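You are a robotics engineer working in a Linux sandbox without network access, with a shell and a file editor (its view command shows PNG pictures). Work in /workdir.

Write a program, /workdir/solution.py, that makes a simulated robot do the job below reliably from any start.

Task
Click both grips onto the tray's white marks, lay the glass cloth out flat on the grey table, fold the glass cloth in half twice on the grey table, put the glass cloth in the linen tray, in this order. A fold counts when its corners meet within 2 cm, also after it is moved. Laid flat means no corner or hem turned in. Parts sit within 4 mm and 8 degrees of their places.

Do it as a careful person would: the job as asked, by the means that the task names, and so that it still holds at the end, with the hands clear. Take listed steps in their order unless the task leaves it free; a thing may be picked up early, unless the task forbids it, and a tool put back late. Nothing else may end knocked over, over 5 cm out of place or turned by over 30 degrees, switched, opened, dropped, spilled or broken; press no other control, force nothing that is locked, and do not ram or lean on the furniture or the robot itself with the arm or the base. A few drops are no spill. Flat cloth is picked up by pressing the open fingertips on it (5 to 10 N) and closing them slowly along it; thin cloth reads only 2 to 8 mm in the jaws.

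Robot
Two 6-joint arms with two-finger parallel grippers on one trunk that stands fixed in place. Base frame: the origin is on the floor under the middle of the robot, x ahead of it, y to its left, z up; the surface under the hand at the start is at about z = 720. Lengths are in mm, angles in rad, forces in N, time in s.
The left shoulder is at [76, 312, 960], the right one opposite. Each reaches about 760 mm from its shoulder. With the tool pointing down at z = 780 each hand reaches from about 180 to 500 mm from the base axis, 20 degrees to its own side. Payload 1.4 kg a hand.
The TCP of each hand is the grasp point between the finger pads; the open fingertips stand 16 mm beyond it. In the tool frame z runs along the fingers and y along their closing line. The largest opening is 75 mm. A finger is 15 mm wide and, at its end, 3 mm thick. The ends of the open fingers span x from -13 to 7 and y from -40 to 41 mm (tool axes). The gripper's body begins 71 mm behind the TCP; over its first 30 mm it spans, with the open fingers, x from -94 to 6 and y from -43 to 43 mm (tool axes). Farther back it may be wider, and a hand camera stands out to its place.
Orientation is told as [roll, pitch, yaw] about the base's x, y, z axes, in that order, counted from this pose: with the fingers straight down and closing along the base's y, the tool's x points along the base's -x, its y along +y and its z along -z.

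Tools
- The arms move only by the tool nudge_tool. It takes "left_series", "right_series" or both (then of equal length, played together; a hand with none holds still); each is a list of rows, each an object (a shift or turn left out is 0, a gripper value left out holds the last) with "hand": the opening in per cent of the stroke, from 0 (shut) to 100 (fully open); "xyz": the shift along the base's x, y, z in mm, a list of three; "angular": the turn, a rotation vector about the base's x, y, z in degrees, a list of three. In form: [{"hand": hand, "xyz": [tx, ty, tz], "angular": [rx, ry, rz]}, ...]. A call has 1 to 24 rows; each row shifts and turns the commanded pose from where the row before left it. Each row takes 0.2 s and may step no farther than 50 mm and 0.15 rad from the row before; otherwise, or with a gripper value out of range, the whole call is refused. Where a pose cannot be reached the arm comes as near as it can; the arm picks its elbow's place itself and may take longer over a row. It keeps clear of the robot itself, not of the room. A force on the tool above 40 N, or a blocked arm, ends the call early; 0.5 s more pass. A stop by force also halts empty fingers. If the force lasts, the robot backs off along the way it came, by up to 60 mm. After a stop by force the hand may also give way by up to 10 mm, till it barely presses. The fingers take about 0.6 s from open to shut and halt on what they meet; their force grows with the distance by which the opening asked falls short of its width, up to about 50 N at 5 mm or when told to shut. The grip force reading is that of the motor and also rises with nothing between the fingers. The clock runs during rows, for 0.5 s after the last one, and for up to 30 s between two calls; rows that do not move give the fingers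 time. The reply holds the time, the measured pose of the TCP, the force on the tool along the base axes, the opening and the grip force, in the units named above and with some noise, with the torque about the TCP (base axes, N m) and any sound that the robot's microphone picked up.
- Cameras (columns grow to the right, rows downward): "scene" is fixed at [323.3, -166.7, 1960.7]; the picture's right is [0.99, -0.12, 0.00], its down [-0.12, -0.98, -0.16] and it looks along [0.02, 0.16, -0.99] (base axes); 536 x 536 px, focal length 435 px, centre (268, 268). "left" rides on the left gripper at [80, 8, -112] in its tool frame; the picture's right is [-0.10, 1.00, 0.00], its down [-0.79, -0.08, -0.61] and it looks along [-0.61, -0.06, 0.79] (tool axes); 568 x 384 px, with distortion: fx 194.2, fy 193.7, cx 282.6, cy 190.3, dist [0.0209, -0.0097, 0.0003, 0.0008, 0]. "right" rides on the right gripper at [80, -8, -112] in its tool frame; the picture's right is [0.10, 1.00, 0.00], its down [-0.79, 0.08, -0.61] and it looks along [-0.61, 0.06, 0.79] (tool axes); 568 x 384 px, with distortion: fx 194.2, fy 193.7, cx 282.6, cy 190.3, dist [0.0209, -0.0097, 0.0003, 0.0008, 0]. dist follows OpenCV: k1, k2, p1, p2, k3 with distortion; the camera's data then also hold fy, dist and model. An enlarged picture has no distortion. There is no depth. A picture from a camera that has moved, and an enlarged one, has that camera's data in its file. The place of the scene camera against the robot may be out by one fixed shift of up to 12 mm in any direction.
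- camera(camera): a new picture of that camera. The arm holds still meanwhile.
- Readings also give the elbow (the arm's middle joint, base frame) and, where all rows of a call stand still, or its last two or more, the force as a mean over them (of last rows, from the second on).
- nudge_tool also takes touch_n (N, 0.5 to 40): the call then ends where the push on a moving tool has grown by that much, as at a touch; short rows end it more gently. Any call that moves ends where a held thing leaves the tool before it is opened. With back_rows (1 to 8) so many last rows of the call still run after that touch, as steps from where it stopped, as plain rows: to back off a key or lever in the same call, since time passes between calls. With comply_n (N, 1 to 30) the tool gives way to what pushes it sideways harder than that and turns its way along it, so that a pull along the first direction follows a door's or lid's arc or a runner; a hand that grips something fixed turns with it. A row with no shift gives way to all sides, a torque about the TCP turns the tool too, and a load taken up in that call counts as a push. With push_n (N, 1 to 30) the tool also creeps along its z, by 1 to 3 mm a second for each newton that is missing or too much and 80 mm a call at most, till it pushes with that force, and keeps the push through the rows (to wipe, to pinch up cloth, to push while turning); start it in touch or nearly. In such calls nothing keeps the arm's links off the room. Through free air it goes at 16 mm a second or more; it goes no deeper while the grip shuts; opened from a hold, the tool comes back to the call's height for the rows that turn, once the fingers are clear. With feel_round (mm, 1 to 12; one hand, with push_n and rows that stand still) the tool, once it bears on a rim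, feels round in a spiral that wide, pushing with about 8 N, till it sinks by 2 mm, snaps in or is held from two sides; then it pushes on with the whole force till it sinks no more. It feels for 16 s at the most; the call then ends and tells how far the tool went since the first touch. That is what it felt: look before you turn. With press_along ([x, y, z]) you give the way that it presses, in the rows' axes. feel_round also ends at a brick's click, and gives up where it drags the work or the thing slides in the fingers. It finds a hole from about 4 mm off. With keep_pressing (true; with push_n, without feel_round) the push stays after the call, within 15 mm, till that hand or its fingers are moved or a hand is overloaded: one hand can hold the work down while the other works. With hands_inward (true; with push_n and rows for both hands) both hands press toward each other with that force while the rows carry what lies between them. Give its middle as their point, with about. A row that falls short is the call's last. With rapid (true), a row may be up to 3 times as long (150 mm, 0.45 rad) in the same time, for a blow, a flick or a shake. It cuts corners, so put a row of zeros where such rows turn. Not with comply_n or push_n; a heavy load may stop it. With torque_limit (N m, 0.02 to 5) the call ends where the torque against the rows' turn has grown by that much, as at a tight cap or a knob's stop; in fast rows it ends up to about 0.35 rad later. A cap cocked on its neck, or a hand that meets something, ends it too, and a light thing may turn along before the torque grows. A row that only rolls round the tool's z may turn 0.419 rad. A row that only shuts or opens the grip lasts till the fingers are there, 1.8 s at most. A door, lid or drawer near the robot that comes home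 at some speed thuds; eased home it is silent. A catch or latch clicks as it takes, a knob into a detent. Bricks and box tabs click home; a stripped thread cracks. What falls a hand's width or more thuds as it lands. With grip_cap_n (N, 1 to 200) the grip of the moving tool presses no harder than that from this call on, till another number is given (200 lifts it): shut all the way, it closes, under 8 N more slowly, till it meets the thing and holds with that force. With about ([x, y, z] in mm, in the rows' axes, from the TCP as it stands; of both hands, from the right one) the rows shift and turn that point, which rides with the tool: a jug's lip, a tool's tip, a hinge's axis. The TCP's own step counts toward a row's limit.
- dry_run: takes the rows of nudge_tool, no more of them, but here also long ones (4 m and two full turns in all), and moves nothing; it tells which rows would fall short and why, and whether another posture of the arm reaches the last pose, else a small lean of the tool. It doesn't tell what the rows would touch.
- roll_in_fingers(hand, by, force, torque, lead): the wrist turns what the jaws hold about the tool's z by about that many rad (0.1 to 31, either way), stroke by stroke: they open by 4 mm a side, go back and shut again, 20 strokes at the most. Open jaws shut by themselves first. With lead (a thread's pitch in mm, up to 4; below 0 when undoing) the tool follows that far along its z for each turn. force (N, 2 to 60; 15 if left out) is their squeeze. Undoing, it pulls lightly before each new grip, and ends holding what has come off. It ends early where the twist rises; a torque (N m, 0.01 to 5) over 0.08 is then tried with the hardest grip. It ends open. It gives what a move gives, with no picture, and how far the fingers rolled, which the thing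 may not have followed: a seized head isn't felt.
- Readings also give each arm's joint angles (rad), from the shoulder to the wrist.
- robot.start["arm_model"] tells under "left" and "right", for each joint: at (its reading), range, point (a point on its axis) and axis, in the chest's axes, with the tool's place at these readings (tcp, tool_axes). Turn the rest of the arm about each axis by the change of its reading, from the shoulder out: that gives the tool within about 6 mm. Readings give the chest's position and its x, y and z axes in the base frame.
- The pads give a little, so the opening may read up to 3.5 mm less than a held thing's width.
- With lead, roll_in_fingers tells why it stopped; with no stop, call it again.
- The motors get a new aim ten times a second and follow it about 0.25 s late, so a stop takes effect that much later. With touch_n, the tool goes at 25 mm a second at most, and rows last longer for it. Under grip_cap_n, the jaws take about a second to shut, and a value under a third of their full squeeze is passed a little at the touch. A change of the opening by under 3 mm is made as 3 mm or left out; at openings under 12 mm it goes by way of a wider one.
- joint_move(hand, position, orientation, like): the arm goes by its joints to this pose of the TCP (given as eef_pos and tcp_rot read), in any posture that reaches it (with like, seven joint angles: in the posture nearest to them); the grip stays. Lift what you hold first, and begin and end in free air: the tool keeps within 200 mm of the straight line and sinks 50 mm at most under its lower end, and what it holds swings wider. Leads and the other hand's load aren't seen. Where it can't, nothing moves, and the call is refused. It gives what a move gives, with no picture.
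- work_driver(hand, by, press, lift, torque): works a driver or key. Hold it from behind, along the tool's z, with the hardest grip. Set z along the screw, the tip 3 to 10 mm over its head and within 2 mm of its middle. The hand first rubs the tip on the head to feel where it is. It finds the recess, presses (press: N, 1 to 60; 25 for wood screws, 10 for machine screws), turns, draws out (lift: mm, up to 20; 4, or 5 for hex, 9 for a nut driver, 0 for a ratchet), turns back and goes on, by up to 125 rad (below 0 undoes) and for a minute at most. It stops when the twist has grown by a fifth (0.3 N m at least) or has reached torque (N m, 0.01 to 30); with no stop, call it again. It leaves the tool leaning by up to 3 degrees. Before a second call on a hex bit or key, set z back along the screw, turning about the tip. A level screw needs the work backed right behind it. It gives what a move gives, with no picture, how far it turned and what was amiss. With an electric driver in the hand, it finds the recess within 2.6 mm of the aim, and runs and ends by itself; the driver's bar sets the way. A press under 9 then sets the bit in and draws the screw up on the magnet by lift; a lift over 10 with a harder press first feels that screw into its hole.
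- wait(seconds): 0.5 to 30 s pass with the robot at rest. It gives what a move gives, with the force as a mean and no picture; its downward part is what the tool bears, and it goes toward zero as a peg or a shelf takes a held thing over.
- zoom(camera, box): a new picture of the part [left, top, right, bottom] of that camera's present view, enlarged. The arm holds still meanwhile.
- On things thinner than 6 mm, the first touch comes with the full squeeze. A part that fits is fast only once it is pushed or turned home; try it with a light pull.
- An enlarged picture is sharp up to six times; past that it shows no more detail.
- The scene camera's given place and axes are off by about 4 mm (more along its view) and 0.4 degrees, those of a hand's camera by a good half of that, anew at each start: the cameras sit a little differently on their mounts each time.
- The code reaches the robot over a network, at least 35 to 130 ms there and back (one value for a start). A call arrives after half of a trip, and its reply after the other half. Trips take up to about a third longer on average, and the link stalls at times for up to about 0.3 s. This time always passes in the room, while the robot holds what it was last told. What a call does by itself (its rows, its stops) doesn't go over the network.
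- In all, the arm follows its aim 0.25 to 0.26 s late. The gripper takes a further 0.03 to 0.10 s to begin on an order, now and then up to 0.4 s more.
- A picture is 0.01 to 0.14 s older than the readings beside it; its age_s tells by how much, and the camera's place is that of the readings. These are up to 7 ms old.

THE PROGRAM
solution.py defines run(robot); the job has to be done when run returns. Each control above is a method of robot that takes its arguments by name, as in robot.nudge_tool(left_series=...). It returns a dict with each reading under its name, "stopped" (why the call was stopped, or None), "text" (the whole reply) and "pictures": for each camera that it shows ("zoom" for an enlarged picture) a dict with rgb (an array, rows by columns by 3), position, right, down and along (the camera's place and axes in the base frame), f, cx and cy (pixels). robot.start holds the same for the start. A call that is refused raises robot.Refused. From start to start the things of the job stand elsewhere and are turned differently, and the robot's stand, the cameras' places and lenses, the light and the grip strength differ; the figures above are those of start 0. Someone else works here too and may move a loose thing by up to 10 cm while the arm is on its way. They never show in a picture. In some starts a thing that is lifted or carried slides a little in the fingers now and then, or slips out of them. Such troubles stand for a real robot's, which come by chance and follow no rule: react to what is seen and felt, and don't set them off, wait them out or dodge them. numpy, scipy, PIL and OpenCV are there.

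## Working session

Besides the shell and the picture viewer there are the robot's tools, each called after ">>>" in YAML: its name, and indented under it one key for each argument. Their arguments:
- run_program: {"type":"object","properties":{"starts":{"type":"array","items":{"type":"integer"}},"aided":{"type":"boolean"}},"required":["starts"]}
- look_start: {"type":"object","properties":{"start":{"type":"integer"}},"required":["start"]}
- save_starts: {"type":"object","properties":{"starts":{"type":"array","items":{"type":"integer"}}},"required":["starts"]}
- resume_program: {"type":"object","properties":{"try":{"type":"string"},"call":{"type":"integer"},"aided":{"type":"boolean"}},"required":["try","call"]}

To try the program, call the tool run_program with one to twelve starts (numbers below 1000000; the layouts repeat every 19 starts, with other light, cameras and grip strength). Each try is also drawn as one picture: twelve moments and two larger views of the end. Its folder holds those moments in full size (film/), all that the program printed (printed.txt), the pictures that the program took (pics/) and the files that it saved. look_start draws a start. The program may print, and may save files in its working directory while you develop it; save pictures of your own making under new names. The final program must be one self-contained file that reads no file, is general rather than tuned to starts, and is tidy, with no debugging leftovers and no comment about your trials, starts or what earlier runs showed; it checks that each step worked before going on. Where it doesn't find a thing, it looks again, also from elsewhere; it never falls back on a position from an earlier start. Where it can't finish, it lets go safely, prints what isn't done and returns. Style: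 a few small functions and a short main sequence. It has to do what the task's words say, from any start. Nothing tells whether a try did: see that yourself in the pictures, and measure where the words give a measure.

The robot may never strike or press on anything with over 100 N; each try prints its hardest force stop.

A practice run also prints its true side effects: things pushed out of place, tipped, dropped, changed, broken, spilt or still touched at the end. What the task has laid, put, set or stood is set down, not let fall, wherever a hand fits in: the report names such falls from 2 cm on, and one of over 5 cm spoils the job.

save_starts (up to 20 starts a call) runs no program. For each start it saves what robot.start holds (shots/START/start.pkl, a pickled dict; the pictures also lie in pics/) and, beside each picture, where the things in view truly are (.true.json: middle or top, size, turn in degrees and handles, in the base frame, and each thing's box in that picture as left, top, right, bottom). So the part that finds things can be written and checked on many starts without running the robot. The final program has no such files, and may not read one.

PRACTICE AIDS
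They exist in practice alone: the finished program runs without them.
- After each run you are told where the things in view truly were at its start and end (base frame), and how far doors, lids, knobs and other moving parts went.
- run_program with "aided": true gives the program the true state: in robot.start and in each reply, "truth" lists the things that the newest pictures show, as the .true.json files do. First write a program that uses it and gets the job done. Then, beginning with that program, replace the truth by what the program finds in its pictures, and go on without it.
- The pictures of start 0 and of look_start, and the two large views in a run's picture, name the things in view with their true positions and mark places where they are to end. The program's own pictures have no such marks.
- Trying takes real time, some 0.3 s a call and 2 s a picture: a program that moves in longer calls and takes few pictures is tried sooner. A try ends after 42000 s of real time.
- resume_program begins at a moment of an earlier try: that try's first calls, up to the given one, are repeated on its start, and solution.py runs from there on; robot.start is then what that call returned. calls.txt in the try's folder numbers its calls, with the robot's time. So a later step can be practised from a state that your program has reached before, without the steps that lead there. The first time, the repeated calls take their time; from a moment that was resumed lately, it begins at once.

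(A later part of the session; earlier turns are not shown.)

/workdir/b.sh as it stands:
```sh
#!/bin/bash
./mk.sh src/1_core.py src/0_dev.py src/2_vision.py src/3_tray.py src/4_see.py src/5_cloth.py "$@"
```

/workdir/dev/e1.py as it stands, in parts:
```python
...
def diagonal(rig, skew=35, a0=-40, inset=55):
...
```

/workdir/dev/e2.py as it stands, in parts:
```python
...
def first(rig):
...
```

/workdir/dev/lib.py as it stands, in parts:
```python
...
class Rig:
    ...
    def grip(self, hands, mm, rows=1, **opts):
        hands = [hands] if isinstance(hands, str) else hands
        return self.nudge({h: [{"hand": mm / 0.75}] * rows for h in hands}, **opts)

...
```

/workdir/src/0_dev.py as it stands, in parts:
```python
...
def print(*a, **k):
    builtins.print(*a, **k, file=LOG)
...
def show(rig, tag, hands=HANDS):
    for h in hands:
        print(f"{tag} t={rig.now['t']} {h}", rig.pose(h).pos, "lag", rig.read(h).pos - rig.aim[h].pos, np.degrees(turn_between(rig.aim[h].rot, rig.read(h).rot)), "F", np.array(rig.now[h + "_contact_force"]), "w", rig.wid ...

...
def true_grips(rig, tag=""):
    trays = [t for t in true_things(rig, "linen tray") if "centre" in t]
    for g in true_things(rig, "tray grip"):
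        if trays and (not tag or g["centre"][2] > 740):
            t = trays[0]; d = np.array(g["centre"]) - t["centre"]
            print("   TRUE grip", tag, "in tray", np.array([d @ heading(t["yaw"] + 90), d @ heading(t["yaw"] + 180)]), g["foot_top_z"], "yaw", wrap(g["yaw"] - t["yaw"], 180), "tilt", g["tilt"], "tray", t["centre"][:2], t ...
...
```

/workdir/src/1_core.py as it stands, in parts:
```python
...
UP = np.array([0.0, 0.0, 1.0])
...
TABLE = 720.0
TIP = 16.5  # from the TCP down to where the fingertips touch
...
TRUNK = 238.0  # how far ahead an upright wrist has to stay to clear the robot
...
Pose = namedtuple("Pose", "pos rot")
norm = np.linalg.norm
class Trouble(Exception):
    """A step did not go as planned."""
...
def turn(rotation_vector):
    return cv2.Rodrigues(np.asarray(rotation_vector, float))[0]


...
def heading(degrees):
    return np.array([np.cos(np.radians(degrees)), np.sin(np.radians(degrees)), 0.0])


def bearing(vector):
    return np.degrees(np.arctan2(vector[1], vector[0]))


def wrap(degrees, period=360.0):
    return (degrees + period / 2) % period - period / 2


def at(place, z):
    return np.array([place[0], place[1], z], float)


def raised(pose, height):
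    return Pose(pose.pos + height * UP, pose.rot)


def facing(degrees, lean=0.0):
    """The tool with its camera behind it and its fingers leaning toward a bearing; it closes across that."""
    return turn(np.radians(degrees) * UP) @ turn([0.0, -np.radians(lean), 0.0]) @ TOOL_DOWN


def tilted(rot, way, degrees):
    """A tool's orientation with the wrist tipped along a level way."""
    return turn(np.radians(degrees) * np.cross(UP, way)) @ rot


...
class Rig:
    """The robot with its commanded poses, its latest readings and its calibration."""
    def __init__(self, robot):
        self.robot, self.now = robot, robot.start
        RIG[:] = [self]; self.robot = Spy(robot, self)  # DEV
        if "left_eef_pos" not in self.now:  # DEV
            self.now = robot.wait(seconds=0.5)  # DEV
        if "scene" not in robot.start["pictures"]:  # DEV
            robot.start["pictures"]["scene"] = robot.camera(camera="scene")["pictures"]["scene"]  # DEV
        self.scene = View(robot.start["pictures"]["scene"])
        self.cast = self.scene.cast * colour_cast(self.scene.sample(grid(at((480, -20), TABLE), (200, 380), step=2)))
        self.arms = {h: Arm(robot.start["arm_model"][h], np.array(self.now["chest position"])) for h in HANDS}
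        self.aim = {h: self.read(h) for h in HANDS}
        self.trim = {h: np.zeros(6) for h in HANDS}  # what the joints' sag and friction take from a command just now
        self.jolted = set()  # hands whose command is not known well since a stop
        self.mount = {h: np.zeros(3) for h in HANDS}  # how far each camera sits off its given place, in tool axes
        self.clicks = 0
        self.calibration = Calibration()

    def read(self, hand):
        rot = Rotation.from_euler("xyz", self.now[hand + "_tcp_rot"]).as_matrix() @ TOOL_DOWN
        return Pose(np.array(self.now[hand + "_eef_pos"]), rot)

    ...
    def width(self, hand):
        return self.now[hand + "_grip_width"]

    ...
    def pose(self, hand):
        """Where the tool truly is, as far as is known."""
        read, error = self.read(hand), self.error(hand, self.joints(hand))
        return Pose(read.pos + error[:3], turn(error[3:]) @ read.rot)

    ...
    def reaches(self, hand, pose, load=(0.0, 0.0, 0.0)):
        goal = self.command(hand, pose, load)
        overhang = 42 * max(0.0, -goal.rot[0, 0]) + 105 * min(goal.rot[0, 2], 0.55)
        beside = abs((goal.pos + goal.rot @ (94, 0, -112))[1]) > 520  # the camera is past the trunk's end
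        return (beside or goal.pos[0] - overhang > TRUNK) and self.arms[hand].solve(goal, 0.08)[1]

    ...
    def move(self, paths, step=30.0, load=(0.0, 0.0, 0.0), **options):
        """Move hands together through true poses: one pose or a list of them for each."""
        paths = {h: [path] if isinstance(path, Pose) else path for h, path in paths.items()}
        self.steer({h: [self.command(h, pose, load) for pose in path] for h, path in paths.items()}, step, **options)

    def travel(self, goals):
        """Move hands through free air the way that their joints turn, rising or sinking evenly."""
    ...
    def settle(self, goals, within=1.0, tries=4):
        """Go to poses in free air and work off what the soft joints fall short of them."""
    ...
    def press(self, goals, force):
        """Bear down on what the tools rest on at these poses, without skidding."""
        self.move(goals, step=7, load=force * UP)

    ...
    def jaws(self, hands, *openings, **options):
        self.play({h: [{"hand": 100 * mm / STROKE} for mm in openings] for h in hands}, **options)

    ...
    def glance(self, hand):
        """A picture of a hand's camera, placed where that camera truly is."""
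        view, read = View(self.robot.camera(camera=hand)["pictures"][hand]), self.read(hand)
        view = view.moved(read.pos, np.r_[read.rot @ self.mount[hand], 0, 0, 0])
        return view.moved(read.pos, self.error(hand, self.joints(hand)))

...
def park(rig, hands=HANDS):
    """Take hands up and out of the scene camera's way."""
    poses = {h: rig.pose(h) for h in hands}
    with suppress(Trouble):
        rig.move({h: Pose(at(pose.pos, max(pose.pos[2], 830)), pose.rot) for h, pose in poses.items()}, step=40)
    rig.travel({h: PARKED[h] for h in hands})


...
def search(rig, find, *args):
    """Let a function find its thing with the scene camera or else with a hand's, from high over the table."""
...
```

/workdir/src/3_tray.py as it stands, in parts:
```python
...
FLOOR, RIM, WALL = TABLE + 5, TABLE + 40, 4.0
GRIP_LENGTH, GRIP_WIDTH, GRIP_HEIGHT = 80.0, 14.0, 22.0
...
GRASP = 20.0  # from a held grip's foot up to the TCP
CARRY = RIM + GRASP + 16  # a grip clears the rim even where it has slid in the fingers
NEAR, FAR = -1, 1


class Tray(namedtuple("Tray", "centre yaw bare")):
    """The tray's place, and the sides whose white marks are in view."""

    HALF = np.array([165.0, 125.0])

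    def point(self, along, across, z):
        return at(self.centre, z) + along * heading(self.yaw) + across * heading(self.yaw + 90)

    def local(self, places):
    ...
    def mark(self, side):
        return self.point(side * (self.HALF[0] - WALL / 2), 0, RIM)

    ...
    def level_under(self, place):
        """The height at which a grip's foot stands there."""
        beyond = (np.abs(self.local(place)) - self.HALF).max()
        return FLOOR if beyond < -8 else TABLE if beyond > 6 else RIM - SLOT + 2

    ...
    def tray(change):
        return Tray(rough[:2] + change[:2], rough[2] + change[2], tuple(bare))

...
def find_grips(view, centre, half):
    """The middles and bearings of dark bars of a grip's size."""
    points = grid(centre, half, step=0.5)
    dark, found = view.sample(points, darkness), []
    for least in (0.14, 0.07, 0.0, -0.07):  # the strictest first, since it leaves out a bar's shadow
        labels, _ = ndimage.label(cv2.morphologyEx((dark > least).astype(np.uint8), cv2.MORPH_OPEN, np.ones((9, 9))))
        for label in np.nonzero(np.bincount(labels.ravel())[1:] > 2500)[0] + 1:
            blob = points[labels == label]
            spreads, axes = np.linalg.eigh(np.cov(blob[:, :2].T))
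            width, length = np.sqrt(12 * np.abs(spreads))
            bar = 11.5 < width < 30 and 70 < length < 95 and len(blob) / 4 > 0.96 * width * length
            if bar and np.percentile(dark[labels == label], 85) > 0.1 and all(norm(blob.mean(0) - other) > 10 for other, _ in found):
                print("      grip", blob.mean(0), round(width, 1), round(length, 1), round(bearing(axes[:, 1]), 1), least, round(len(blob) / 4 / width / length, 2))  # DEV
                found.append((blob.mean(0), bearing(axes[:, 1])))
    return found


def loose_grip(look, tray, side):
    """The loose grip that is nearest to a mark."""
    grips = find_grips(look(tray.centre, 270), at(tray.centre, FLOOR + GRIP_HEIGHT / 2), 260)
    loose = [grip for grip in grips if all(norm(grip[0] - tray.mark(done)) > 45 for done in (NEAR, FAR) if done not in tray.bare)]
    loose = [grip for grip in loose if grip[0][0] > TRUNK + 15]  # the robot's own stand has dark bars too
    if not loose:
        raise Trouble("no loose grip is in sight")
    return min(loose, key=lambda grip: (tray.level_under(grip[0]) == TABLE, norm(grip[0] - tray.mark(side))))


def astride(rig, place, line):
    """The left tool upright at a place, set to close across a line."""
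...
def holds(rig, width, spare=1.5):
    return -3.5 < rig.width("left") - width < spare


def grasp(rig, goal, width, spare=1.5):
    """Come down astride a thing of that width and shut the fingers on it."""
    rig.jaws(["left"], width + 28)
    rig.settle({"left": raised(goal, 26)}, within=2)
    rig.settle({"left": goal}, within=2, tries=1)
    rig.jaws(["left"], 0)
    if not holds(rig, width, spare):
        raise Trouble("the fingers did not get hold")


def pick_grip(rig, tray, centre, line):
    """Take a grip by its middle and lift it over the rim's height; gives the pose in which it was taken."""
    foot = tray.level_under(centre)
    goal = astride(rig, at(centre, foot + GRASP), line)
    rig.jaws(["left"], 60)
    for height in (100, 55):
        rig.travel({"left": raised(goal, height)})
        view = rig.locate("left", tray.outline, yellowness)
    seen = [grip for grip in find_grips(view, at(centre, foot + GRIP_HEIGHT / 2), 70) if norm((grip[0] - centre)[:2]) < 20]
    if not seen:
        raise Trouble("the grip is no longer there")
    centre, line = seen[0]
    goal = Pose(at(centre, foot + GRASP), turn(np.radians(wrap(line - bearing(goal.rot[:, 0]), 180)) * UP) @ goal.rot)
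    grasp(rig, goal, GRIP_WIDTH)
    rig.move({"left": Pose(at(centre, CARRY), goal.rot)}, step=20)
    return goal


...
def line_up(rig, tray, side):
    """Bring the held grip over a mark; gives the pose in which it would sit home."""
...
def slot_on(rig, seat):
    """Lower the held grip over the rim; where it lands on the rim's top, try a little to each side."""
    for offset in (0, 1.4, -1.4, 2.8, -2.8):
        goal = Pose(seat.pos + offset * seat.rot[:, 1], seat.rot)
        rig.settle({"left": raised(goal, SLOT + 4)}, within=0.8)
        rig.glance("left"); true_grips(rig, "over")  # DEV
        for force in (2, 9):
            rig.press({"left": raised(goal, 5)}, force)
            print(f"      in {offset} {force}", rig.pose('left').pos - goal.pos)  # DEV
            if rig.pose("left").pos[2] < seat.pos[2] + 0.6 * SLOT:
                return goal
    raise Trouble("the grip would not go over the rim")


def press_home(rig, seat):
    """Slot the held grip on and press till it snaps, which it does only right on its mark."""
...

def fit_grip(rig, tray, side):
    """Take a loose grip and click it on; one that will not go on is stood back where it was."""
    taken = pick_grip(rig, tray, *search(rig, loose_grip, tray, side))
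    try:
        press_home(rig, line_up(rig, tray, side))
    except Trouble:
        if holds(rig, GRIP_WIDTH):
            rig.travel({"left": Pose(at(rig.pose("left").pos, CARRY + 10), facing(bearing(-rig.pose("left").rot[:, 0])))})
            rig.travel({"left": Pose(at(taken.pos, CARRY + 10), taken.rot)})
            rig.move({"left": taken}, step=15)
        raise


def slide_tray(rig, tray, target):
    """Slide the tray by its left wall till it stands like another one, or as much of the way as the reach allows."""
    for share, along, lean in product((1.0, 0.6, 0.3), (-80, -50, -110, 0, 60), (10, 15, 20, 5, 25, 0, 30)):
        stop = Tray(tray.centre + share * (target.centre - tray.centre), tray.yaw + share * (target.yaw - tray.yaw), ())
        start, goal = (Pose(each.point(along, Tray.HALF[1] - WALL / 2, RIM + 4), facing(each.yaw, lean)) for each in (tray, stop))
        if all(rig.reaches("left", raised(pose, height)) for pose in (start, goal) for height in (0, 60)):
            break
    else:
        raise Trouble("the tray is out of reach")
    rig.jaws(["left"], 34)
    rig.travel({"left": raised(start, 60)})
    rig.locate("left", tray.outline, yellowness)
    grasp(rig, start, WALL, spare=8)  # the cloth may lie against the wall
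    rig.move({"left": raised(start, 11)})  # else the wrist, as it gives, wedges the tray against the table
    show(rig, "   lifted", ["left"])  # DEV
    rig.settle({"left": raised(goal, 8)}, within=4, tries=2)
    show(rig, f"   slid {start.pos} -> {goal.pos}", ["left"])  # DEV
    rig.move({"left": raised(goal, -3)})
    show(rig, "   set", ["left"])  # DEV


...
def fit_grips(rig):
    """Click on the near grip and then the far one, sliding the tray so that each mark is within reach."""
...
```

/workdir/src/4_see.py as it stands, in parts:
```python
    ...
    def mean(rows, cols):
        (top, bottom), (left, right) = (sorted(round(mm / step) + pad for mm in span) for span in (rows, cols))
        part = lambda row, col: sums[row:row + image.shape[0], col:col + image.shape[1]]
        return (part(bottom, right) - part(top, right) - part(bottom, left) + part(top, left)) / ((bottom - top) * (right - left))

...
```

```bash
cd /workdir && cp -r src src_old21 && cat sub.py && python3 - <<'EOF'
import re
p='/workdir/src/3_tray.py'; s=open(p).read()
def sub(a,b):
    global s
    assert s.count(a)==1,(a,s.count(a)); s=s.replace(a,b)
sub('"""The middles and bearings of dark bars of a grip\'s size."""','"""The dark bars of a grip\'s size."""')
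sub('all(norm(blob.mean(0) - other) > 10 for other, _ in found)','all(norm(blob.mean(0) - other.centre) > 10 for other in found)')
sub('found.append((blob.mean(0), bearing(axes[:, 1])))','found.append(Grip(blob.mean(0), bearing(axes[:, 1]), width))')
sub('bar = 11.5 < width < 30 and','bar = 11.5 < width < 32 and')
sub('NEAR, FAR = -1, 1\n','NEAR, FAR = -1, 1\n\nGrip = namedtuple("Grip", "centre line width")\n')
sub('''    """The loose grip that is nearest to a mark."""''','''    """The loose grip that is nearest to a mark; one that stands upright in the tray comes first."""''')
sub('norm(grip[0] - tray.mark(done))','norm(grip.centre - tray.mark(done))')
sub('grip[0][0] > TRUNK','grip.centre[0] > TRUNK')
sub('(tray.level_under(grip[0]) == TABLE, norm(grip[0] - tray.mark(side)))','(tray.level_under(grip.centre) == TABLE, grip.width > 20, norm(grip.centre - tray.mark(side)))')
sub('''def pick_grip(rig, tray, centre, line):
    """Take a grip by its middle and lift it over the rim's height; gives the pose in which it was taken."""
    foot = tray.level_under(centre)
    goal = astride(rig, at(centre, foot + GRASP), line)''','''def take_grip(rig, tray, grip):
    """Shut the fingers on a grip's middle, be it upright or on its side; gives their pose."""
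    foot = tray.level_under(grip.centre)
    goal = astride(rig, at(grip.centre, foot + GRASP), grip.line)''')
sub('''    seen = [grip for grip in find_grips(view, at(centre, foot + GRIP_HEIGHT / 2), 70) if norm((grip[0] - centre)[:2]) < 20]''',
    '''    seen = [bar for bar in find_grips(view, at(grip.centre, foot + GRIP_HEIGHT / 2), 70) if norm((bar.centre - grip.centre)[:2]) < 20]''')
sub('''    centre, line = seen[0]
    goal = Pose(at(centre, foot + GRASP), turn(np.radians(wrap(line - bearing(goal.rot[:, 0]), 180)) * UP) @ goal.rot)
    grasp(rig, goal, GRIP_WIDTH)
    rig.move({"left": Pose(at(centre, CARRY), goal.rot)}, step=20)
    return goal
''','''    goal = Pose(at(seen[0].centre, foot + GRASP), turn(np.radians(wrap(seen[0].line - bearing(goal.rot[:, 0]), 180)) * UP) @ goal.rot)
    grasp(rig, goal, GRIP_WIDTH, spare=GRIP_HEIGHT - GRIP_WIDTH + 1.5)
    return goal


def rolling_place(rig, tray):
    """The tool over a far corner of the tray: upright, and laid nearly level along the tray's diagonal."""
    for along, slant, side in product((100, 70, 40), (30, 38), (-1, 1)):
        way = tray.yaw + 180 + side * slant
        with suppress(Trouble):
            upright = astride(rig, tray.point(along, side * 55, CARRY + 20), way + 90)
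            level = Pose(upright.pos, tilted(upright.rot, heading(way), 70))
            if rig.reaches("left", level) and rig.reaches("left", raised(level, -80)):
                return upright, level
    raise Trouble("there is no room to turn the grip")


def roll_over(rig, tray, taken):
    """Take the grip between the fingers anew by its upper edge, and set it down turned by a quarter about its length."""
    (upright, level), width = rolling_place(rig, tray), rig.width("left") + 1
    proud = GRIP_WIDTH + GRIP_HEIGHT - width - 7  # how far it stands out past the fingertips
    grasp(rig, raised(taken, proud + TIP - GRASP), width)
    rig.move({"left": Pose(at(taken.pos, upright.pos[2]), taken.rot)}, step=20)
    rig.travel({"left": upright})
    rig.move({"left": level})
    low = Pose(at(level.pos, FLOOR + width / 2 + 7), level.rot)
    show(rig, "level", ["left"])  # DEV
    rig.settle({"left": raised(low, 12)}, within=2)
    show(rig, "above", ["left"]); rig.glance("left"); true_grips(rig)  # DEV
    rig.press({"left": low}, 1)
    show(rig, "low", ["left"]); rig.glance("left"); true_grips(rig)  # DEV
    rig.move({"left": [raised(low, 6), Pose(low.pos + 6 * UP - 35 * low.rot[:, 2], low.rot)]}, step=7, openings=[width + 12] * 2)
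    show(rig, "out", ["left"]); rig.glance("left"); true_grips(rig)  # DEV
''')
i=s.index('def fit_grip(rig'); j=s.index('def slide_tray')
s=s[:i]+'''def stand_back(rig, taken):
    """Stand the held grip where it was taken."""
    if not holds(rig, GRIP_WIDTH):
        raise Trouble("the grip has left the fingers")
    rig.travel({"left": Pose(at(rig.pose("left").pos, CARRY + 10), facing(bearing(-rig.pose("left").rot[:, 0])))})
    rig.travel({"left": Pose(at(taken.pos, CARRY + 10), taken.rot)})
    rig.move({"left": taken}, step=15)


def fit_grip(rig, tray, side):
    """Take a loose grip and click it on; one that has toppled is rolled on till its slot goes over the rim."""
    taken = take_grip(rig, tray, search(rig, loose_grip, tray, side))
    if holds(rig, GRIP_WIDTH):
        try:
            rig.move({"left": Pose(at(taken.pos, CARRY), taken.rot)}, step=20)
            return press_home(rig, line_up(rig, tray, side))
        except Trouble as trouble:
            stand_back(rig, taken)
            if not (rig.toppled and isinstance(trouble, NoSlot)):
                raise
    rig.toppled = True
    roll_over(rig, tray, taken)
    raise Trouble("the grip did not stand on its slot")


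'''+s[j:]
sub('raise Trouble("the grip would not go over the rim")','raise NoSlot("the grip would not go over the rim")')
sub('''class Tray(namedtuple''','''class NoSlot(Trouble):
    """A grip stays on top of the rim."""


class Tray(namedtuple''')
open(p,'w').write(s)
p='/workdir/src/1_core.py'; s=open(p).read()
sub("        self.clicks = 0\n","        self.clicks = 0\n        self.toppled = False  # whether a grip has been found on its side\n")
open(p,'w').write(s)
EOF
grep -n "find_grips\|pick_grip\|loose_grip" src/*.py
cat > dev/v8.py <<'EOF'

def run(robot):
    np.set_printoptions(precision=1, suppress=True, linewidth=200)
    rig = Rig(robot)
    park(rig)
    real, done = fit_grip, []
    def wrapped(rig, tray, side):
        if side == FAR and not done:
            done.append(1)
            print("TOPPLE")
            roll_over(rig, tray, take_grip(rig, tray, search(rig, loose_grip, tray, side)))
            raise Trouble("toppled for the test")
        return real(rig, tray, side)
    globals()["fit_grip"] = wrapped
    fit_grips(rig)
EOF
./b.sh dev/v8.py
```

```text
def sub(p, *pairs):
    s=open(p).read()
    for a,b in pairs:
        assert a in s, (p,a)
        s=s.replace(a,b)
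    open(p,'w').write(s)
def cut(p, a, b, new):
    s=open(p).read(); i=s.index(a); j=s.index(b,i)
    open(p,'w').write(s[:i]+new+s[j:])
src/3_tray.py:78:def find_grips(view, centre, half):
src/3_tray.py:95:def loose_grip(look, tray, side):
src/3_tray.py:97:    grips = find_grips(look(tray.centre, 270), at(tray.centre, FLOOR + GRIP_HEIGHT / 2), 260)
src/3_tray.py:136:    seen = [bar for bar in find_grips(view, at(grip.centre, foot + GRIP_HEIGHT / 2), 70) if norm((bar.centre - grip.centre)[:2]) < 20]
src/3_tray.py:255:    taken = take_grip(rig, tray, search(rig, loose_grip, tray, side))
built
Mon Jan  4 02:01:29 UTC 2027
```

>>> run_program:
  starts: [202,206]
  aided: true

```text
start 202: the program crashed; ended at 319 s after 306 calls; force stops 3, the hardest at 40 N; side effects: none; picture: runs/226_start202/film.png
truly, at the start (base frame, mm): linen tray middle [499.0, 259.0, 740.0], turned -95.0 degrees; tray grip middle [451.0, 283.0, 736.0], turned -95.0 degrees; tray grip middle [547.0, 234.0, 736.0], turned -95.0 degrees; glass cloth middle [539.0, -268.0, 738.0], its own corners [[484.0, -154.0, 721.0], [626.0, -178.0, 721.0], [532.0, -300.0, 743.0], [375.0, -360.0, 722.0]], 30% lying open; grey table top [647.0, -61.0, 720.0], turned -90.0 degrees; linen tray top [499.0, 259.0, 725.0], turned -5.0 degrees
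truly, at the end (base frame, mm): linen tray middle [397.0, 257.0, 740.0], turned -96.0 degrees; tray grip middle [235.0, 273.0, 759.0], turned -95.0 degrees; tray grip middle [519.0, 168.0, 732.0], turned -126.0 degrees; glass cloth middle [539.0, -268.0, 738.0], its own corners [[484.0, -154.0, 721.0], [626.0, -178.0, 721.0], [532.0, -300.0, 743.0], [375.0, -360.0, 722.0]], 30% lying open; grey table top [647.0, -61.0, 720.0], turned -90.0 degrees; linen tray top [397.0, 257.0, 725.0], turned -6.0 degrees
Traceback (most recent call last):
  File "solution.py", line 1633, in run
    fit_grips(rig)
    ~~~~~~~~~^^^^^
  File "solution.py", line 944, in fit_grips
    raise Trouble("the grips would not go on")
<run_path>.Trouble: the grips would not go on

start 206: the program ran to its end; ended at 424 s after 441 calls; force stops 0; side effects: none; picture: runs/226_start206/film.png
truly, at the start (base frame, mm): linen tray middle [400.0, 364.0, 740.0], turned -94.0 degrees; tray grip middle [352.0, 388.0, 736.0], turned -94.0 degrees; tray grip middle [448.0, 340.0, 736.0], turned -94.0 degrees; glass cloth middle [439.0, -168.0, 738.0], its own corners [[384.0, -54.0, 721.0], [526.0, -78.0, 721.0], [432.0, -200.0, 743.0], [275.0, -260.0, 722.0]], 30% lying open; grey table top [547.0, 39.0, 720.0], turned -90.0 degrees; linen tray top [400.0, 364.0, 725.0], turned -4.0 degrees
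truly, at the end (base frame, mm): linen tray middle [392.0, 368.0, 740.0], turned -94.0 degrees; tray grip middle [229.0, 380.0, 759.0], turned -94.0 degrees; tray grip middle [555.0, 356.0, 759.0], turned -94.0 degrees; glass cloth middle [439.0, -168.0, 738.0], its own corners [[384.0, -54.0, 721.0], [526.0, -78.0, 721.0], [432.0, -200.0, 743.0], [275.0, -260.0, 722.0]], 30% lying open; grey table top [547.0, 39.0, 720.0], turned -90.0 degrees; linen tray top [392.0, 368.0, 725.0], turned -4.0 degrees
```

```bash
cd /workdir && cat > rl.sh <<'EOF'
#!/bin/bash
for s in "${@:2}"; do echo "== $s"; sed -n '/TOPPLE/,$p' runs/$1_start$s/log.txt | grep -v "in tray \[-16\|locate#\|   tray \[\|      in \|grip \[2" | sed 's/tray \[[0-9., ]*\] -*[0-9.]*$//' | cut -c1-170; done
EOF
chmod +x rl.sh; ./rl.sh 226 202 | head -70;  ./rl.sh 226 206 | head -90
```

```text
== 202
TOPPLE
      grip [443.2 238.9 736. ] 14.3 78.4 85.0 0.07 1.01
      grip [443.2 238.9 736. ] 13.1 80.3 85.2 0.14 1.02
level t=73.5 left [490.9 197.7 815. ] lag [ 1.1 -1.3 -0.8] [ 0.4 -0.3 -0.1] F [-0.2 -0.3  4. ] w 13.0
above t=75.1 left [489.  199.  751.3] lag [-0.8 -0.   0.3] [ 0.1  0.1 -0. ] F [-0.7  0.   5.2] w 13.0
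   TRUE grip  in tray [117.2 -66. ] [734.0, 755.0] yaw -30.0 tilt 70 
low t=76.4 left [488.8 197.7 741.4] lag [ 2.  -1.9  8.6] [-0.5 -1.5 -0.6] F [-3.6  1.   7.6] w 13.0
   TRUE grip  in tray [117.2 -66. ] [725.0, 746.0] yaw -30.0 tilt 70 
out t=78.4 left [462.3 216.1 753.3] lag [-0.6 -1.8 -3.6] [0.  0.6 0.3] F [ 0.3 -0.8 -2.3] w 26.0
   TRUE grip  in tray [114.1 -65.3] [725.0, 739.0] yaw -31.0 tilt 90 
Looking again: toppled for the test.
   TRUE grip  in tray [114.1 -65.3] [725.0, 739.0] yaw -31.0 tilt 90 
      grip [503.1 186.9 736. ] 22.8 79.4 54.4 0.07 1.01
      grip [503.2 187.6 736. ] 21.4 80.0 54.5 0.14 1.01
level t=106.8 left [490.2 197.6 816.4] lag [ 0.4 -1.5  0.5] [ 0.4 -0.1  0. ] F [ 0.5 -0.4  3.3] w 21.0
above t=108.4 left [489.1 198.  753.7] lag [-0.7 -1.  -1.3] [ 0.3  0.4 -0. ] F [-0.7 -0.7  2. ] w 21.0
   TRUE grip  in tray [113.1 -65.4] [736.0, 762.0] yaw -30.0 tilt 159 
low t=109.7 left [488.5 197.9 742.6] lag [ 1.7 -1.6  5.9] [ 0.  -1.3 -0.2] F [ 0.3 -0.3  3.1] w 21.0
   TRUE grip  in tray [113.1 -65.4] [725.0, 751.0] yaw -30.0 tilt 160 
out t=112.1 left [462.1 216.4 757.3] lag [-0.8 -1.6 -3.7] [-0.3  0.5  0.1] F [ 1.3 -0.2 -1.6] w 34.0
   TRUE grip  in tray [125.8 -72.3] [725.0, 739.0] yaw -30.0 tilt 90 
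Looking again: the grip did not stand on its slot.
   TRUE grip  in tray [125.8 -72.3] [725.0, 739.0] yaw -30.0 tilt 90 
      grip [514.2 177.9 736. ] 24.7 80.0 55.4 0.07 1.0
      grip [513.9 179.4 736. ] 21.8 80.0 54.5 0.14 1.01
Looking again: the fingers did not get hold.
   TRUE grip  in tray [125.8 -72.3] [725.0, 739.0] yaw -30.0 tilt 90 
      grip [515.3 177.3 736. ] 25.1 79.3 55.2 0.07 1.0
      grip [514.8 178.6 736. ] 21.8 79.8 54.5 0.14 1.01
Looking again: the fingers did not get hold.
   TRUE grip  in tray [125.8 -72.3] [725.0, 739.0] yaw -31.0 tilt 90 
      grip [515.5 177.3 736. ] 24.8 80.1 54.9 0.07 0.99
      grip [515.2 178.5 736. ] 22.0 80.1 54.3 0.14 1.01
Looking again: the fingers did not get hold.
   TRUE grip  in tray [126.8 -72.2] [725.0, 739.0] yaw -30.0 tilt 90 
      grip [516.  176.6 736. ] 24.9 79.7 55.5 0.07 1.0
      grip [515.9 178.1 736. ] 21.9 79.6 54.5 0.14 1.01
Looking again: the fingers did not get hold.
   TRUE grip  in tray [128.  -75.1] [725.0, 739.0] yaw -30.0 tilt 90 
      grip [520.5 171.3 736. ] 25.6 79.6 55.9 0.07 1.0
      grip [520.3 173.1 736. ] 21.7 79.7 54.8 0.14 1.01
   note: 219.0 ['stopped in row 1 (left hand): the force on the tool passed its limit at 40 N (the readings are from after the stop); the commanded pose is now the mea']
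Looking again: stopped in row 1 (left hand): the force on the tool passed its limit at 40 N (the readings are from after the stop); the commanded pose is now the measured
   TRUE grip  in tray [128.1 -76.1] [725.0, 739.0] yaw -31.0 tilt 90 
      grip [521.4 170.7 736. ] 25.5 79.6 55.7 0.07 1.0
      grip [521.6 172.2 736. ] 21.9 79.1 54.3 0.14 1.01
Looking again: the fingers did not get hold.
   TRUE grip  in tray [129.2 -77. ] [725.0, 739.0] yaw -31.0 tilt 90 
      grip [522.4 169.9 736. ] 25.6 78.9 55.4 0.07 1.01
      grip [522.2 171.6 736. ] 22.1 79.1 54.2 0.14 1.01
Looking again: the fingers did not get hold.
   TRUE grip  in tray [130.2 -76.9] [725.0, 739.0] yaw -31.0 tilt 90 
      grip [522.8 169.5 736. ] 25.6 79.1 55.5 0.07 1.01
      grip [522.6 171.1 736. ] 21.8 79.1 54.3 0.14 1.01
      grip [579.3 187.3 736. ] 23.7 93.8 84.7 -0.07 1.01
Looking again: the fingers did not get hold.
   TRUE grip  in tray [130.1 -75.9] [725.0, 739.0] yaw -31.0 tilt 90 
      grip [523.  169.3 736. ] 25.2 79.2 55.7 0.07 1.0
      grip [523.  170.9 736. ] 21.8 79.2 54.3 0.14 1.01
   note: 294.6 ['stopped in row 1 (left hand): the force on the tool passed its limit at 40 N (the readings are from after the stop); the commanded pose is now the mea']
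Looking again: stopped in row 1 (left hand): the force on the tool passed its limit at 40 N (the readings are from after the stop); the commanded pose is now the measured
   TRUE grip  in tray [129.2 -77. ] [725.0, 739.0] yaw -31.0 tilt 90 
      grip [524.3 168.1 736. ] 25.5 79.2 55.7 0.07 1.01
      grip [524.4 170.  736. ] 22.3 79.0 54.0 0.14 1.01
   note: 313.0 ['stopped in row 1 (left hand): the force on the tool passed its limit at 40 N (the readings are from after the stop); the commanded pose is now the mea']
Looking again: stopped in row 1 (left hand): the force on the tool passed its limit at 40 N (the readings are from after the stop); the commanded pose is now the measured
== 206
TOPPLE
      grip [429.9 347.4 736. ] 17.0 77.4 86.2 0.07 1.01
      grip [429.9 347.2 736. ] 13.7 79.6 86.9 0.14 1.02
level t=87.8 left [478.3 309.  815.2] lag [ 0.6  0.6 -1. ] [0.3 0.1 0.3] F [-3.3 -1.4  4.4] w 13.1
above t=89.4 left [476.3 308.  750.6] lag [-1.5 -0.4 -0.7] [0.  0.2 0.1] F [-2.4  0.4  5.6] w 13.1
   TRUE grip  in tray [112.9 -66.3] [732.0, 754.0] yaw -30.0 tilt 68 
low t=90.6 left [476.7 307.5 743.2] lag [ 1.1 -0.8  8.6] [-0.4 -1.8 -0.7] F [-1.7  0.6  2.7] w 13.1
   TRUE grip  in tray [112.  -67.4] [726.0, 747.0] yaw -30.0 tilt 70 
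out t=92.8 left [450.7 326.6 754.9] lag [ 0.4  0.  -2.4] [0.3 0.1 0.3] F [ 0.8 -0.2 -1.7] w 26.2
   TRUE grip  in tray [106.8 -64.7] [725.0, 739.0] yaw -27.0 tilt 90 
Looking again: toppled for the test.
   TRUE grip  in tray [106.8 -64.7] [725.0, 739.0] yaw -27.0 tilt 90 
      grip [486.  297.2 736. ] 26.5 78.9 58.6 0.0 1.0
      grip [483.6 297.5 736. ] 21.5 80.1 59.4 0.14 1.01
level t=121.7 left [477.9 308.3 815.1] lag [ 0.3 -0.1 -1. ] [ 0.5 -0.2  0.2] F [0.8 0.8 4.3] w 20.9
above t=124.7 left [477.  308.  754.9] lag [-0.8 -0.6 -4.6] [0.1 0.3 0.2] F [ 0.4  0.3 -2. ] w 20.9
   TRUE grip  in tray [112.7 -63.3] [736.0, 763.0] yaw -30.0 tilt 160 
low t=126.0 left [476.9 309.8 743.7] lag [1.1 1.2 0.9] [-0.1 -0.3 -0. ] F [-1.7 -1.9 -1.1] w 20.9
   TRUE grip  in tray [112.7 -63.3] [725.0, 752.0] yaw -30.0 tilt 160 
out t=128.2 left [450.9 327.8 761.7] lag [ 0.5  1.  -3.7] [ 0.1  0.3 -0.1] F [-1.5 -2.6  0.7] w 34.0
   TRUE grip  in tray [106.4 -59.7] [725.0, 747.0] yaw -32.0 tilt 180 
Looking again: the grip did not stand on its slot.
   TRUE grip  in tray [106.4 -59.7] [725.0, 747.0] yaw -32.0 tilt 180 
      grip [486.2 302.  736. ] 22.9 77.5 53.4 0.0 1.01
      grip [483.6 302.1 736. ] 14.7 75.7 54.9 0.14 1.01
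      mark 0.1 0.53 1.03
      held 2.0 0.4 width 14.3 0.07
   TRUE grip over in tray [164.4  -0.5] [765.0, 787.0] yaw 0.0 tilt 180 
   TRUE grip over in tray [164.4  -0.5] [767.0, 789.0] yaw 0.0 tilt 179 
   TRUE grip over in tray [164.4   0.5] [764.0, 786.0] yaw 0.0 tilt 180 
   TRUE grip over in tray [161.4  -0.7] [764.0, 787.0] yaw 0.0 tilt 180 
   TRUE grip over in tray [164.4  -0.5] [762.0, 784.0] yaw 0.0 tilt 180 
level t=200.2 left [477.5 311.8 814.1] lag [-0.2  3.4 -2. ] [ 0.5 -0.   0.1] F [0.1 0.5 2.6] w 13.1
above t=204.0 left [477.  308.  751.1] lag [-2.3  3.5 -6.2] [-0.1  0.2 -0.2] F [ 0.2 -0.6 -1.6] w 13.1
   TRUE grip  in tray [117.5 -60.9] [734.0, 755.0] yaw -30.0 tilt 110 
low t=205.2 left [475.7 307.7 741.9] lag [-1.6  3.3  1.3] [ 0.1 -0.6 -0.2] F [-2.3  0.1  3.2] w 13.1
   TRUE grip  in tray [116.5 -61. ] [725.0, 746.0] yaw -30.0 tilt 110 
out t=207.4 left [451.9 324.8 759.1] lag [-0.   2.1 -4.2] [-0.1  0.2 -0.1] F [ 1.7  1.5 -3.9] w 26.0
   TRUE grip  in tray [110.3 -57.4] [725.0, 739.0] yaw -31.0 tilt 90 
Looking again: the grip did not stand on its slot.
   TRUE grip  in tray [110.3 -57.4] [725.0, 739.0] yaw -31.0 tilt 90 
      grip [490.4 304.6 736. ] 26.9 78.1 54.6 0.0 1.0
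      grip [487.4 305.1 736. ] 20.8 80.2 55.8 0.14 1.01
level t=235.2 left [477.4 311.9 813.5] lag [-0.3  3.5 -2.5] [0.4 0.3 0. ] F [-0.7 -0.1 -2.3] w 20.9
above t=237.5 left [477.2 309.3 753.7] lag [-2.   3.2 -2.9] [ 0.1  0.2 -0. ] F [-0.4  0.1 -1. ] w 20.9
   TRUE grip  in tray [113.5 -61.2] [734.0, 761.0] yaw -30.0 tilt 20 
low t=238.7 left [477.5 309.  743.8] lag [0.4 3.  3.9] [ 0.  -1.4 -0.6] F [-0.6  1.  -0.4] w 20.9
   TRUE grip  in tray [113.6 -62.2] [725.0, 751.0] yaw -30.0 tilt 19 
out t=240.9 left [450.  326.2 757.9] lag [-1.7  1.9 -4.7] [0.  0.2 0.1] F [ 1.4  0.4 -1.7] w 33.8
   TRUE grip  in tray [125.1 -68.4] [725.0, 739.0] yaw -30.0 tilt 90 
Looking again: the grip did not stand on its slot.
   TRUE grip  in tray [125.1 -68.4] [725.0, 739.0] yaw -30.0 tilt 90 
      grip [505.2 291.3 736. ] 28.9 76.4 56.8 0.0 1.02
      grip [502.2 292.5 736. ] 21.2 79.6 56.7 0.14 1.01
      grip [563.1 300.  736. ] 19.7 79.0 84.5 0.0 1.01
Looking again: the fingers did not get hold.
   TRUE grip  in tray [126.1 -69.4] [725.0, 739.0] yaw -30.0 tilt 90 
      grip [505.7 290.6 736. ] 28.9 76.6 57.2 0.0 1.02
      grip [502.9 292.5 736. ] 21.5 80.1 56.6 0.14 1.0
      grip [562.9 298.5 736. ] 21.1 78.6 84.7 0.0 0.99
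Looking again: the fingers did not get hold.
   TRUE grip  in tray [126.1 -69.4] [725.0, 739.0] yaw -30.0 tilt 90 
      grip [505.4 290.6 736. ] 29.1 76.8 57.3 0.0 1.02
      grip [502.1 292.1 736. ] 21.4 80.2 57.1 0.14 1.01
      grip [563.2 299.9 736. ] 20.5 78.0 85.4 0.0 1.01
level t=316.2 left [476.4 312.5 813.3] lag [-1.4  4.2 -2.8] [0.3 0.  0.3] F [0.1 1.  2.8] w 20.9
above t=318.5 left [478.1 309.7 754.3] lag [-1.2  5.6 -3. ] [-0.1  0.1  0.1] F [-0.7  0.4  0.3] w 20.9
   TRUE grip  in tray [113.5 -61.2] [735.0, 761.0] yaw -30.0 tilt 19 
low t=319.7 left [475.8 308.6 743.2] lag [-1.5  4.6  2.6] [-0.  -1.1 -0.4] F [-2.3 -0.2  4.2] w 20.9
   TRUE grip  in tray [111.6 -62.4] [725.0, 750.0] yaw -30.0 tilt 19 
out t=321.9 left [451.7 326.8 759. ] lag [-0.2  4.6 -4.3] [0.1 0.  0.2] F [ 2.9 -0.3 -5.9] w 33.8
   TRUE grip  in tray [124.2 -69.5] [725.0, 739.0] yaw -30.0 tilt 90 
Looking again: the grip did not stand on its slot.
   TRUE grip  in tray [124.2 -69.5] [725.0, 739.0] yaw -30.0 tilt 90 
      grip [504.8 290.5 736. ] 29.0 76.8 56.3 0.0 1.02
      grip [501.7 292.3 736. ] 21.4 79.9 56.5 0.14 1.01
      grip [563.1 298.4 736. ] 19.3 80.5 84.8 0.0 0.99
Looking again: the fingers did not get hold.
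   TRUE grip  in tray [123.2 -69.6] [725.0, 739.0] yaw -30.0 tilt 90 
      grip [504.3 291.3 736. ] 29.1 77.6 56.2 0.0 1.01
      grip [501.  292.4 736. ] 21.2 79.5 57.1 0.14 1.01
      grip [563.3 299.8 736. ] 18.5 77.0 84.9 0.0 1.02
level t=379.2 left [479.2 313.5 814.6] lag [ 1.1  5.3 -1.4] [ 0.3 -0.3  0. ] F [0.2 1.3 2.2] w 20.7
above t=381.6 left [478.6 309.  754.3] lag [-0.8  6.  -2.1] [ 0.1 -0.   0.1] F [ 1.2  1.2 -2.1] w 20.7
   TRUE grip  in tray [116.7 -63. ] [734.0, 760.0] yaw -30.0 tilt 20 
low t=382.9 left [477.5 308.4 744.3] lag [0.2 5.5 4.6] [-0.1 -1.6 -0.5] F [-3.5 -0.7  1.1] w 20.7
   TRUE grip  in tray [114.8 -64.2] [725.0, 751.0] yaw -30.0 tilt 19 
out t=385.1 left [451.8 325.8 758.6] lag [-0.2  4.5 -3.8] [ 0.   0.3 -0. ] F [ 0.6  0.  -2.2] w 33.8
   TRUE grip  in tray [110.6 -62.4] [725.0, 747.0] yaw -30.0 tilt 0 
```

```bash
cd /workdir && awk '$0 ~ /t[ =:]*1[23][0-9]\./' runs/226_start202/calls.txt | cut -c1-200 | head -40; sed -n 1,3p runs/226_start202/calls.txt | cut -c1-200
```

```text
1 0.8 s nudge_tool
2 3.8 s nudge_tool
3 3.8 s zoom
```

View /workdir/runs/226_start202/film.png

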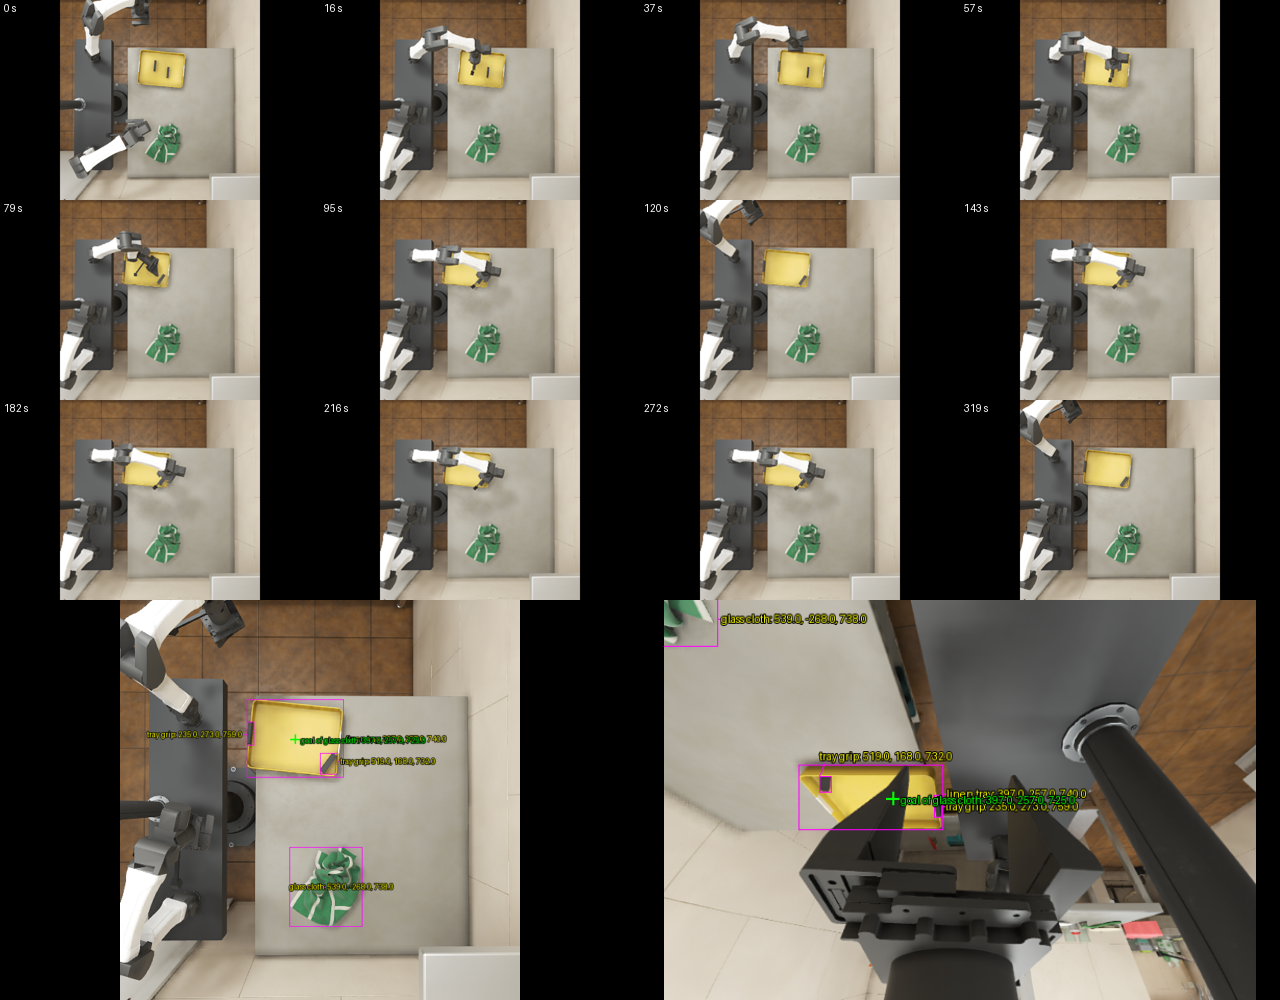

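```bash
cd /workdir && python3 - <<'EOF'
from sub import *
sub('/workdir/src/3_tray.py',
 ('product((100, 70, 40), (30, 38), (-1, 1))','product((70, 85, 55), (30, 38), (-1, 1))'),
 ('side * 55, CARRY + 20','side * 45, CARRY + 20'),
 ('heading(way), 70)','heading(way), 73)'),
 ('''    rig.move({"left": [raised(low, 6), Pose(low.pos + 6 * UP - 35 * low.rot[:, 2], low.rot)]}, step=7, openings=[width + 12] * 2)
''','''    rig.jaws(["left"], width + 6)
    show(rig, "open", ["left"]); rig.glance("left"); true_grips(rig)  # DEV
    rig.move({"left": Pose(low.pos - 45 * low.rot[:, 2], low.rot)}, step=7)
'''),
 ('''    if not holds(rig, width, spare):
''','''    if not holds(rig, width, spare):
        show(rig, f"NOHOLD {goal.pos} {width}", ["left"])  # DEV
'''))
EOF
./b.sh dev/v8.py
```

```text
built
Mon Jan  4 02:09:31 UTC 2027
```

>>> run_program:
  starts: [202,206,204,211]
  aided: true

```text
start 202: the program crashed; ended at 488 s after 478 calls; force stops 0; side effects: none; picture: runs/227_start202/film.png
truly, at the start (base frame, mm): linen tray middle [499.0, 259.0, 740.0], turned -95.0 degrees; tray grip middle [451.0, 283.0, 736.0], turned -95.0 degrees; tray grip middle [547.0, 234.0, 736.0], turned -95.0 degrees; glass cloth middle [539.0, -268.0, 738.0], its own corners [[484.0, -154.0, 721.0], [626.0, -178.0, 721.0], [532.0, -300.0, 743.0], [375.0, -360.0, 722.0]], 30% lying open; grey table top [647.0, -61.0, 720.0], turned -90.0 degrees; linen tray top [499.0, 259.0, 725.0], turned -5.0 degrees
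truly, at the end (base frame, mm): linen tray middle [391.0, 261.0, 740.0], turned -95.0 degrees; tray grip middle [229.0, 276.0, 759.0], turned -95.0 degrees; tray grip middle [474.0, 189.0, 732.0], turned -135.0 degrees; glass cloth middle [539.0, -268.0, 738.0], its own corners [[484.0, -154.0, 721.0], [626.0, -178.0, 721.0], [532.0, -300.0, 743.0], [375.0, -360.0, 722.0]], 30% lying open; grey table top [647.0, -61.0, 720.0], turned -90.0 degrees; linen tray top [391.0, 261.0, 725.0], turned -5.0 degrees
Traceback (most recent call last):
  File "solution.py", line 1636, in run
    fit_grips(rig)
    ~~~~~~~~~^^^^^
  File "solution.py", line 947, in fit_grips
    raise Trouble("the grips would not go on")
<run_path>.Trouble: the grips would not go on

start 206: the program crashed; ended at 449 s after 467 calls; force stops 0; side effects: none; picture: runs/227_start206/film.png
truly, at the start (base frame, mm): linen tray middle [400.0, 364.0, 740.0], turned -94.0 degrees; tray grip middle [352.0, 388.0, 736.0], turned -94.0 degrees; tray grip middle [448.0, 340.0, 736.0], turned -94.0 degrees; glass cloth middle [439.0, -168.0, 738.0], its own corners [[384.0, -54.0, 721.0], [526.0, -78.0, 721.0], [432.0, -200.0, 743.0], [275.0, -260.0, 722.0]], 30% lying open; grey table top [547.0, 39.0, 720.0], turned -90.0 degrees; linen tray top [400.0, 364.0, 725.0], turned -4.0 degrees
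truly, at the end (base frame, mm): linen tray middle [391.0, 369.0, 740.0], turned -93.0 degrees; tray grip middle [229.0, 379.0, 759.0], turned -93.0 degrees; tray grip middle [478.0, 303.0, 732.0], turned -124.0 degrees; glass cloth middle [439.0, -168.0, 738.0], its own corners [[384.0, -54.0, 721.0], [526.0, -78.0, 721.0], [432.0, -200.0, 743.0], [275.0, -260.0, 722.0]], 30% lying open; grey table top [547.0, 39.0, 720.0], turned -90.0 degrees; linen tray top [391.0, 369.0, 725.0], turned -3.0 degrees
Traceback (most recent call last):
  File "solution.py", line 1636, in run
    fit_grips(rig)
    ~~~~~~~~~^^^^^
  File "solution.py", line 947, in fit_grips
    raise Trouble("the grips would not go on")
<run_path>.Trouble: the grips would not go on

start 204: the program crashed; ended at 542 s after 496 calls; force stops 0; side effects: none; picture: runs/227_start204/film.png
truly, at the start (base frame, mm): linen tray middle [449.0, 234.0, 740.0], turned -84.0 degrees; tray grip middle [398.0, 249.0, 736.0], turned -84.0 degrees; tray grip middle [501.0, 220.0, 736.0], turned -84.0 degrees; glass cloth middle [489.0, -268.0, 738.0], its own corners [[434.0, -154.0, 721.0], [576.0, -178.0, 721.0], [482.0, -300.0, 743.0], [325.0, -360.0, 722.0]], 30% lying open; grey table top [597.0, -61.0, 720.0], turned -90.0 degrees; linen tray top [449.0, 234.0, 725.0], turned 6.0 degrees
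truly, at the end (base frame, mm): linen tray middle [396.0, 237.0, 740.0], turned -83.0 degrees; tray grip middle [234.0, 217.0, 759.0], turned -83.0 degrees; tray grip middle [481.0, 310.0, 732.0], turned -53.0 degrees; glass cloth middle [489.0, -268.0, 738.0], its own corners [[434.0, -154.0, 721.0], [576.0, -178.0, 721.0], [482.0, -300.0, 743.0], [325.0, -360.0, 722.0]], 30% lying open; grey table top [597.0, -61.0, 720.0], turned -90.0 degrees; linen tray top [396.0, 237.0, 725.0], turned 7.0 degrees
Traceback (most recent call last):
  File "solution.py", line 1636, in run
    fit_grips(rig)
    ~~~~~~~~~^^^^^
  File "solution.py", line 947, in fit_grips
    raise Trouble("the grips would not go on")
<run_path>.Trouble: the grips would not go on

start 211: the program crashed; ended at 467 s after 450 calls; force stops 0; side effects: none; picture: runs/227_start211/film.png
truly, at the start (base frame, mm): linen tray middle [405.0, 291.0, 740.0], turned -80.0 degrees; tray grip middle [352.0, 303.0, 736.0], turned -80.0 degrees; tray grip middle [457.0, 280.0, 736.0], turned -80.0 degrees; glass cloth middle [439.0, -218.0, 738.0], its own corners [[384.0, -104.0, 721.0], [526.0, -128.0, 721.0], [432.0, -250.0, 743.0], [275.0, -310.0, 722.0]], 30% lying open; grey table top [547.0, -11.0, 720.0], turned -90.0 degrees; linen tray top [405.0, 291.0, 725.0], turned 10.0 degrees
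truly, at the end (base frame, mm): linen tray middle [411.0, 294.0, 740.0], turned -79.0 degrees; tray grip middle [251.0, 263.0, 759.0], turned -79.0 degrees; tray grip middle [494.0, 369.0, 732.0], turned -48.0 degrees; glass cloth middle [439.0, -218.0, 738.0], its own corners [[384.0, -104.0, 721.0], [526.0, -128.0, 721.0], [432.0, -250.0, 743.0], [275.0, -310.0, 722.0]], 30% lying open; grey table top [547.0, -11.0, 720.0], turned -90.0 degrees; linen tray top [411.0, 294.0, 725.0], turned 11.0 degrees
Traceback (most recent call last):
  File "solution.py", line 1636, in run
    fit_grips(rig)
    ~~~~~~~~~^^^^^
  File "solution.py", line 947, in fit_grips
    raise Trouble("the grips would not go on")
<run_path>.Trouble: the grips would not go on
```

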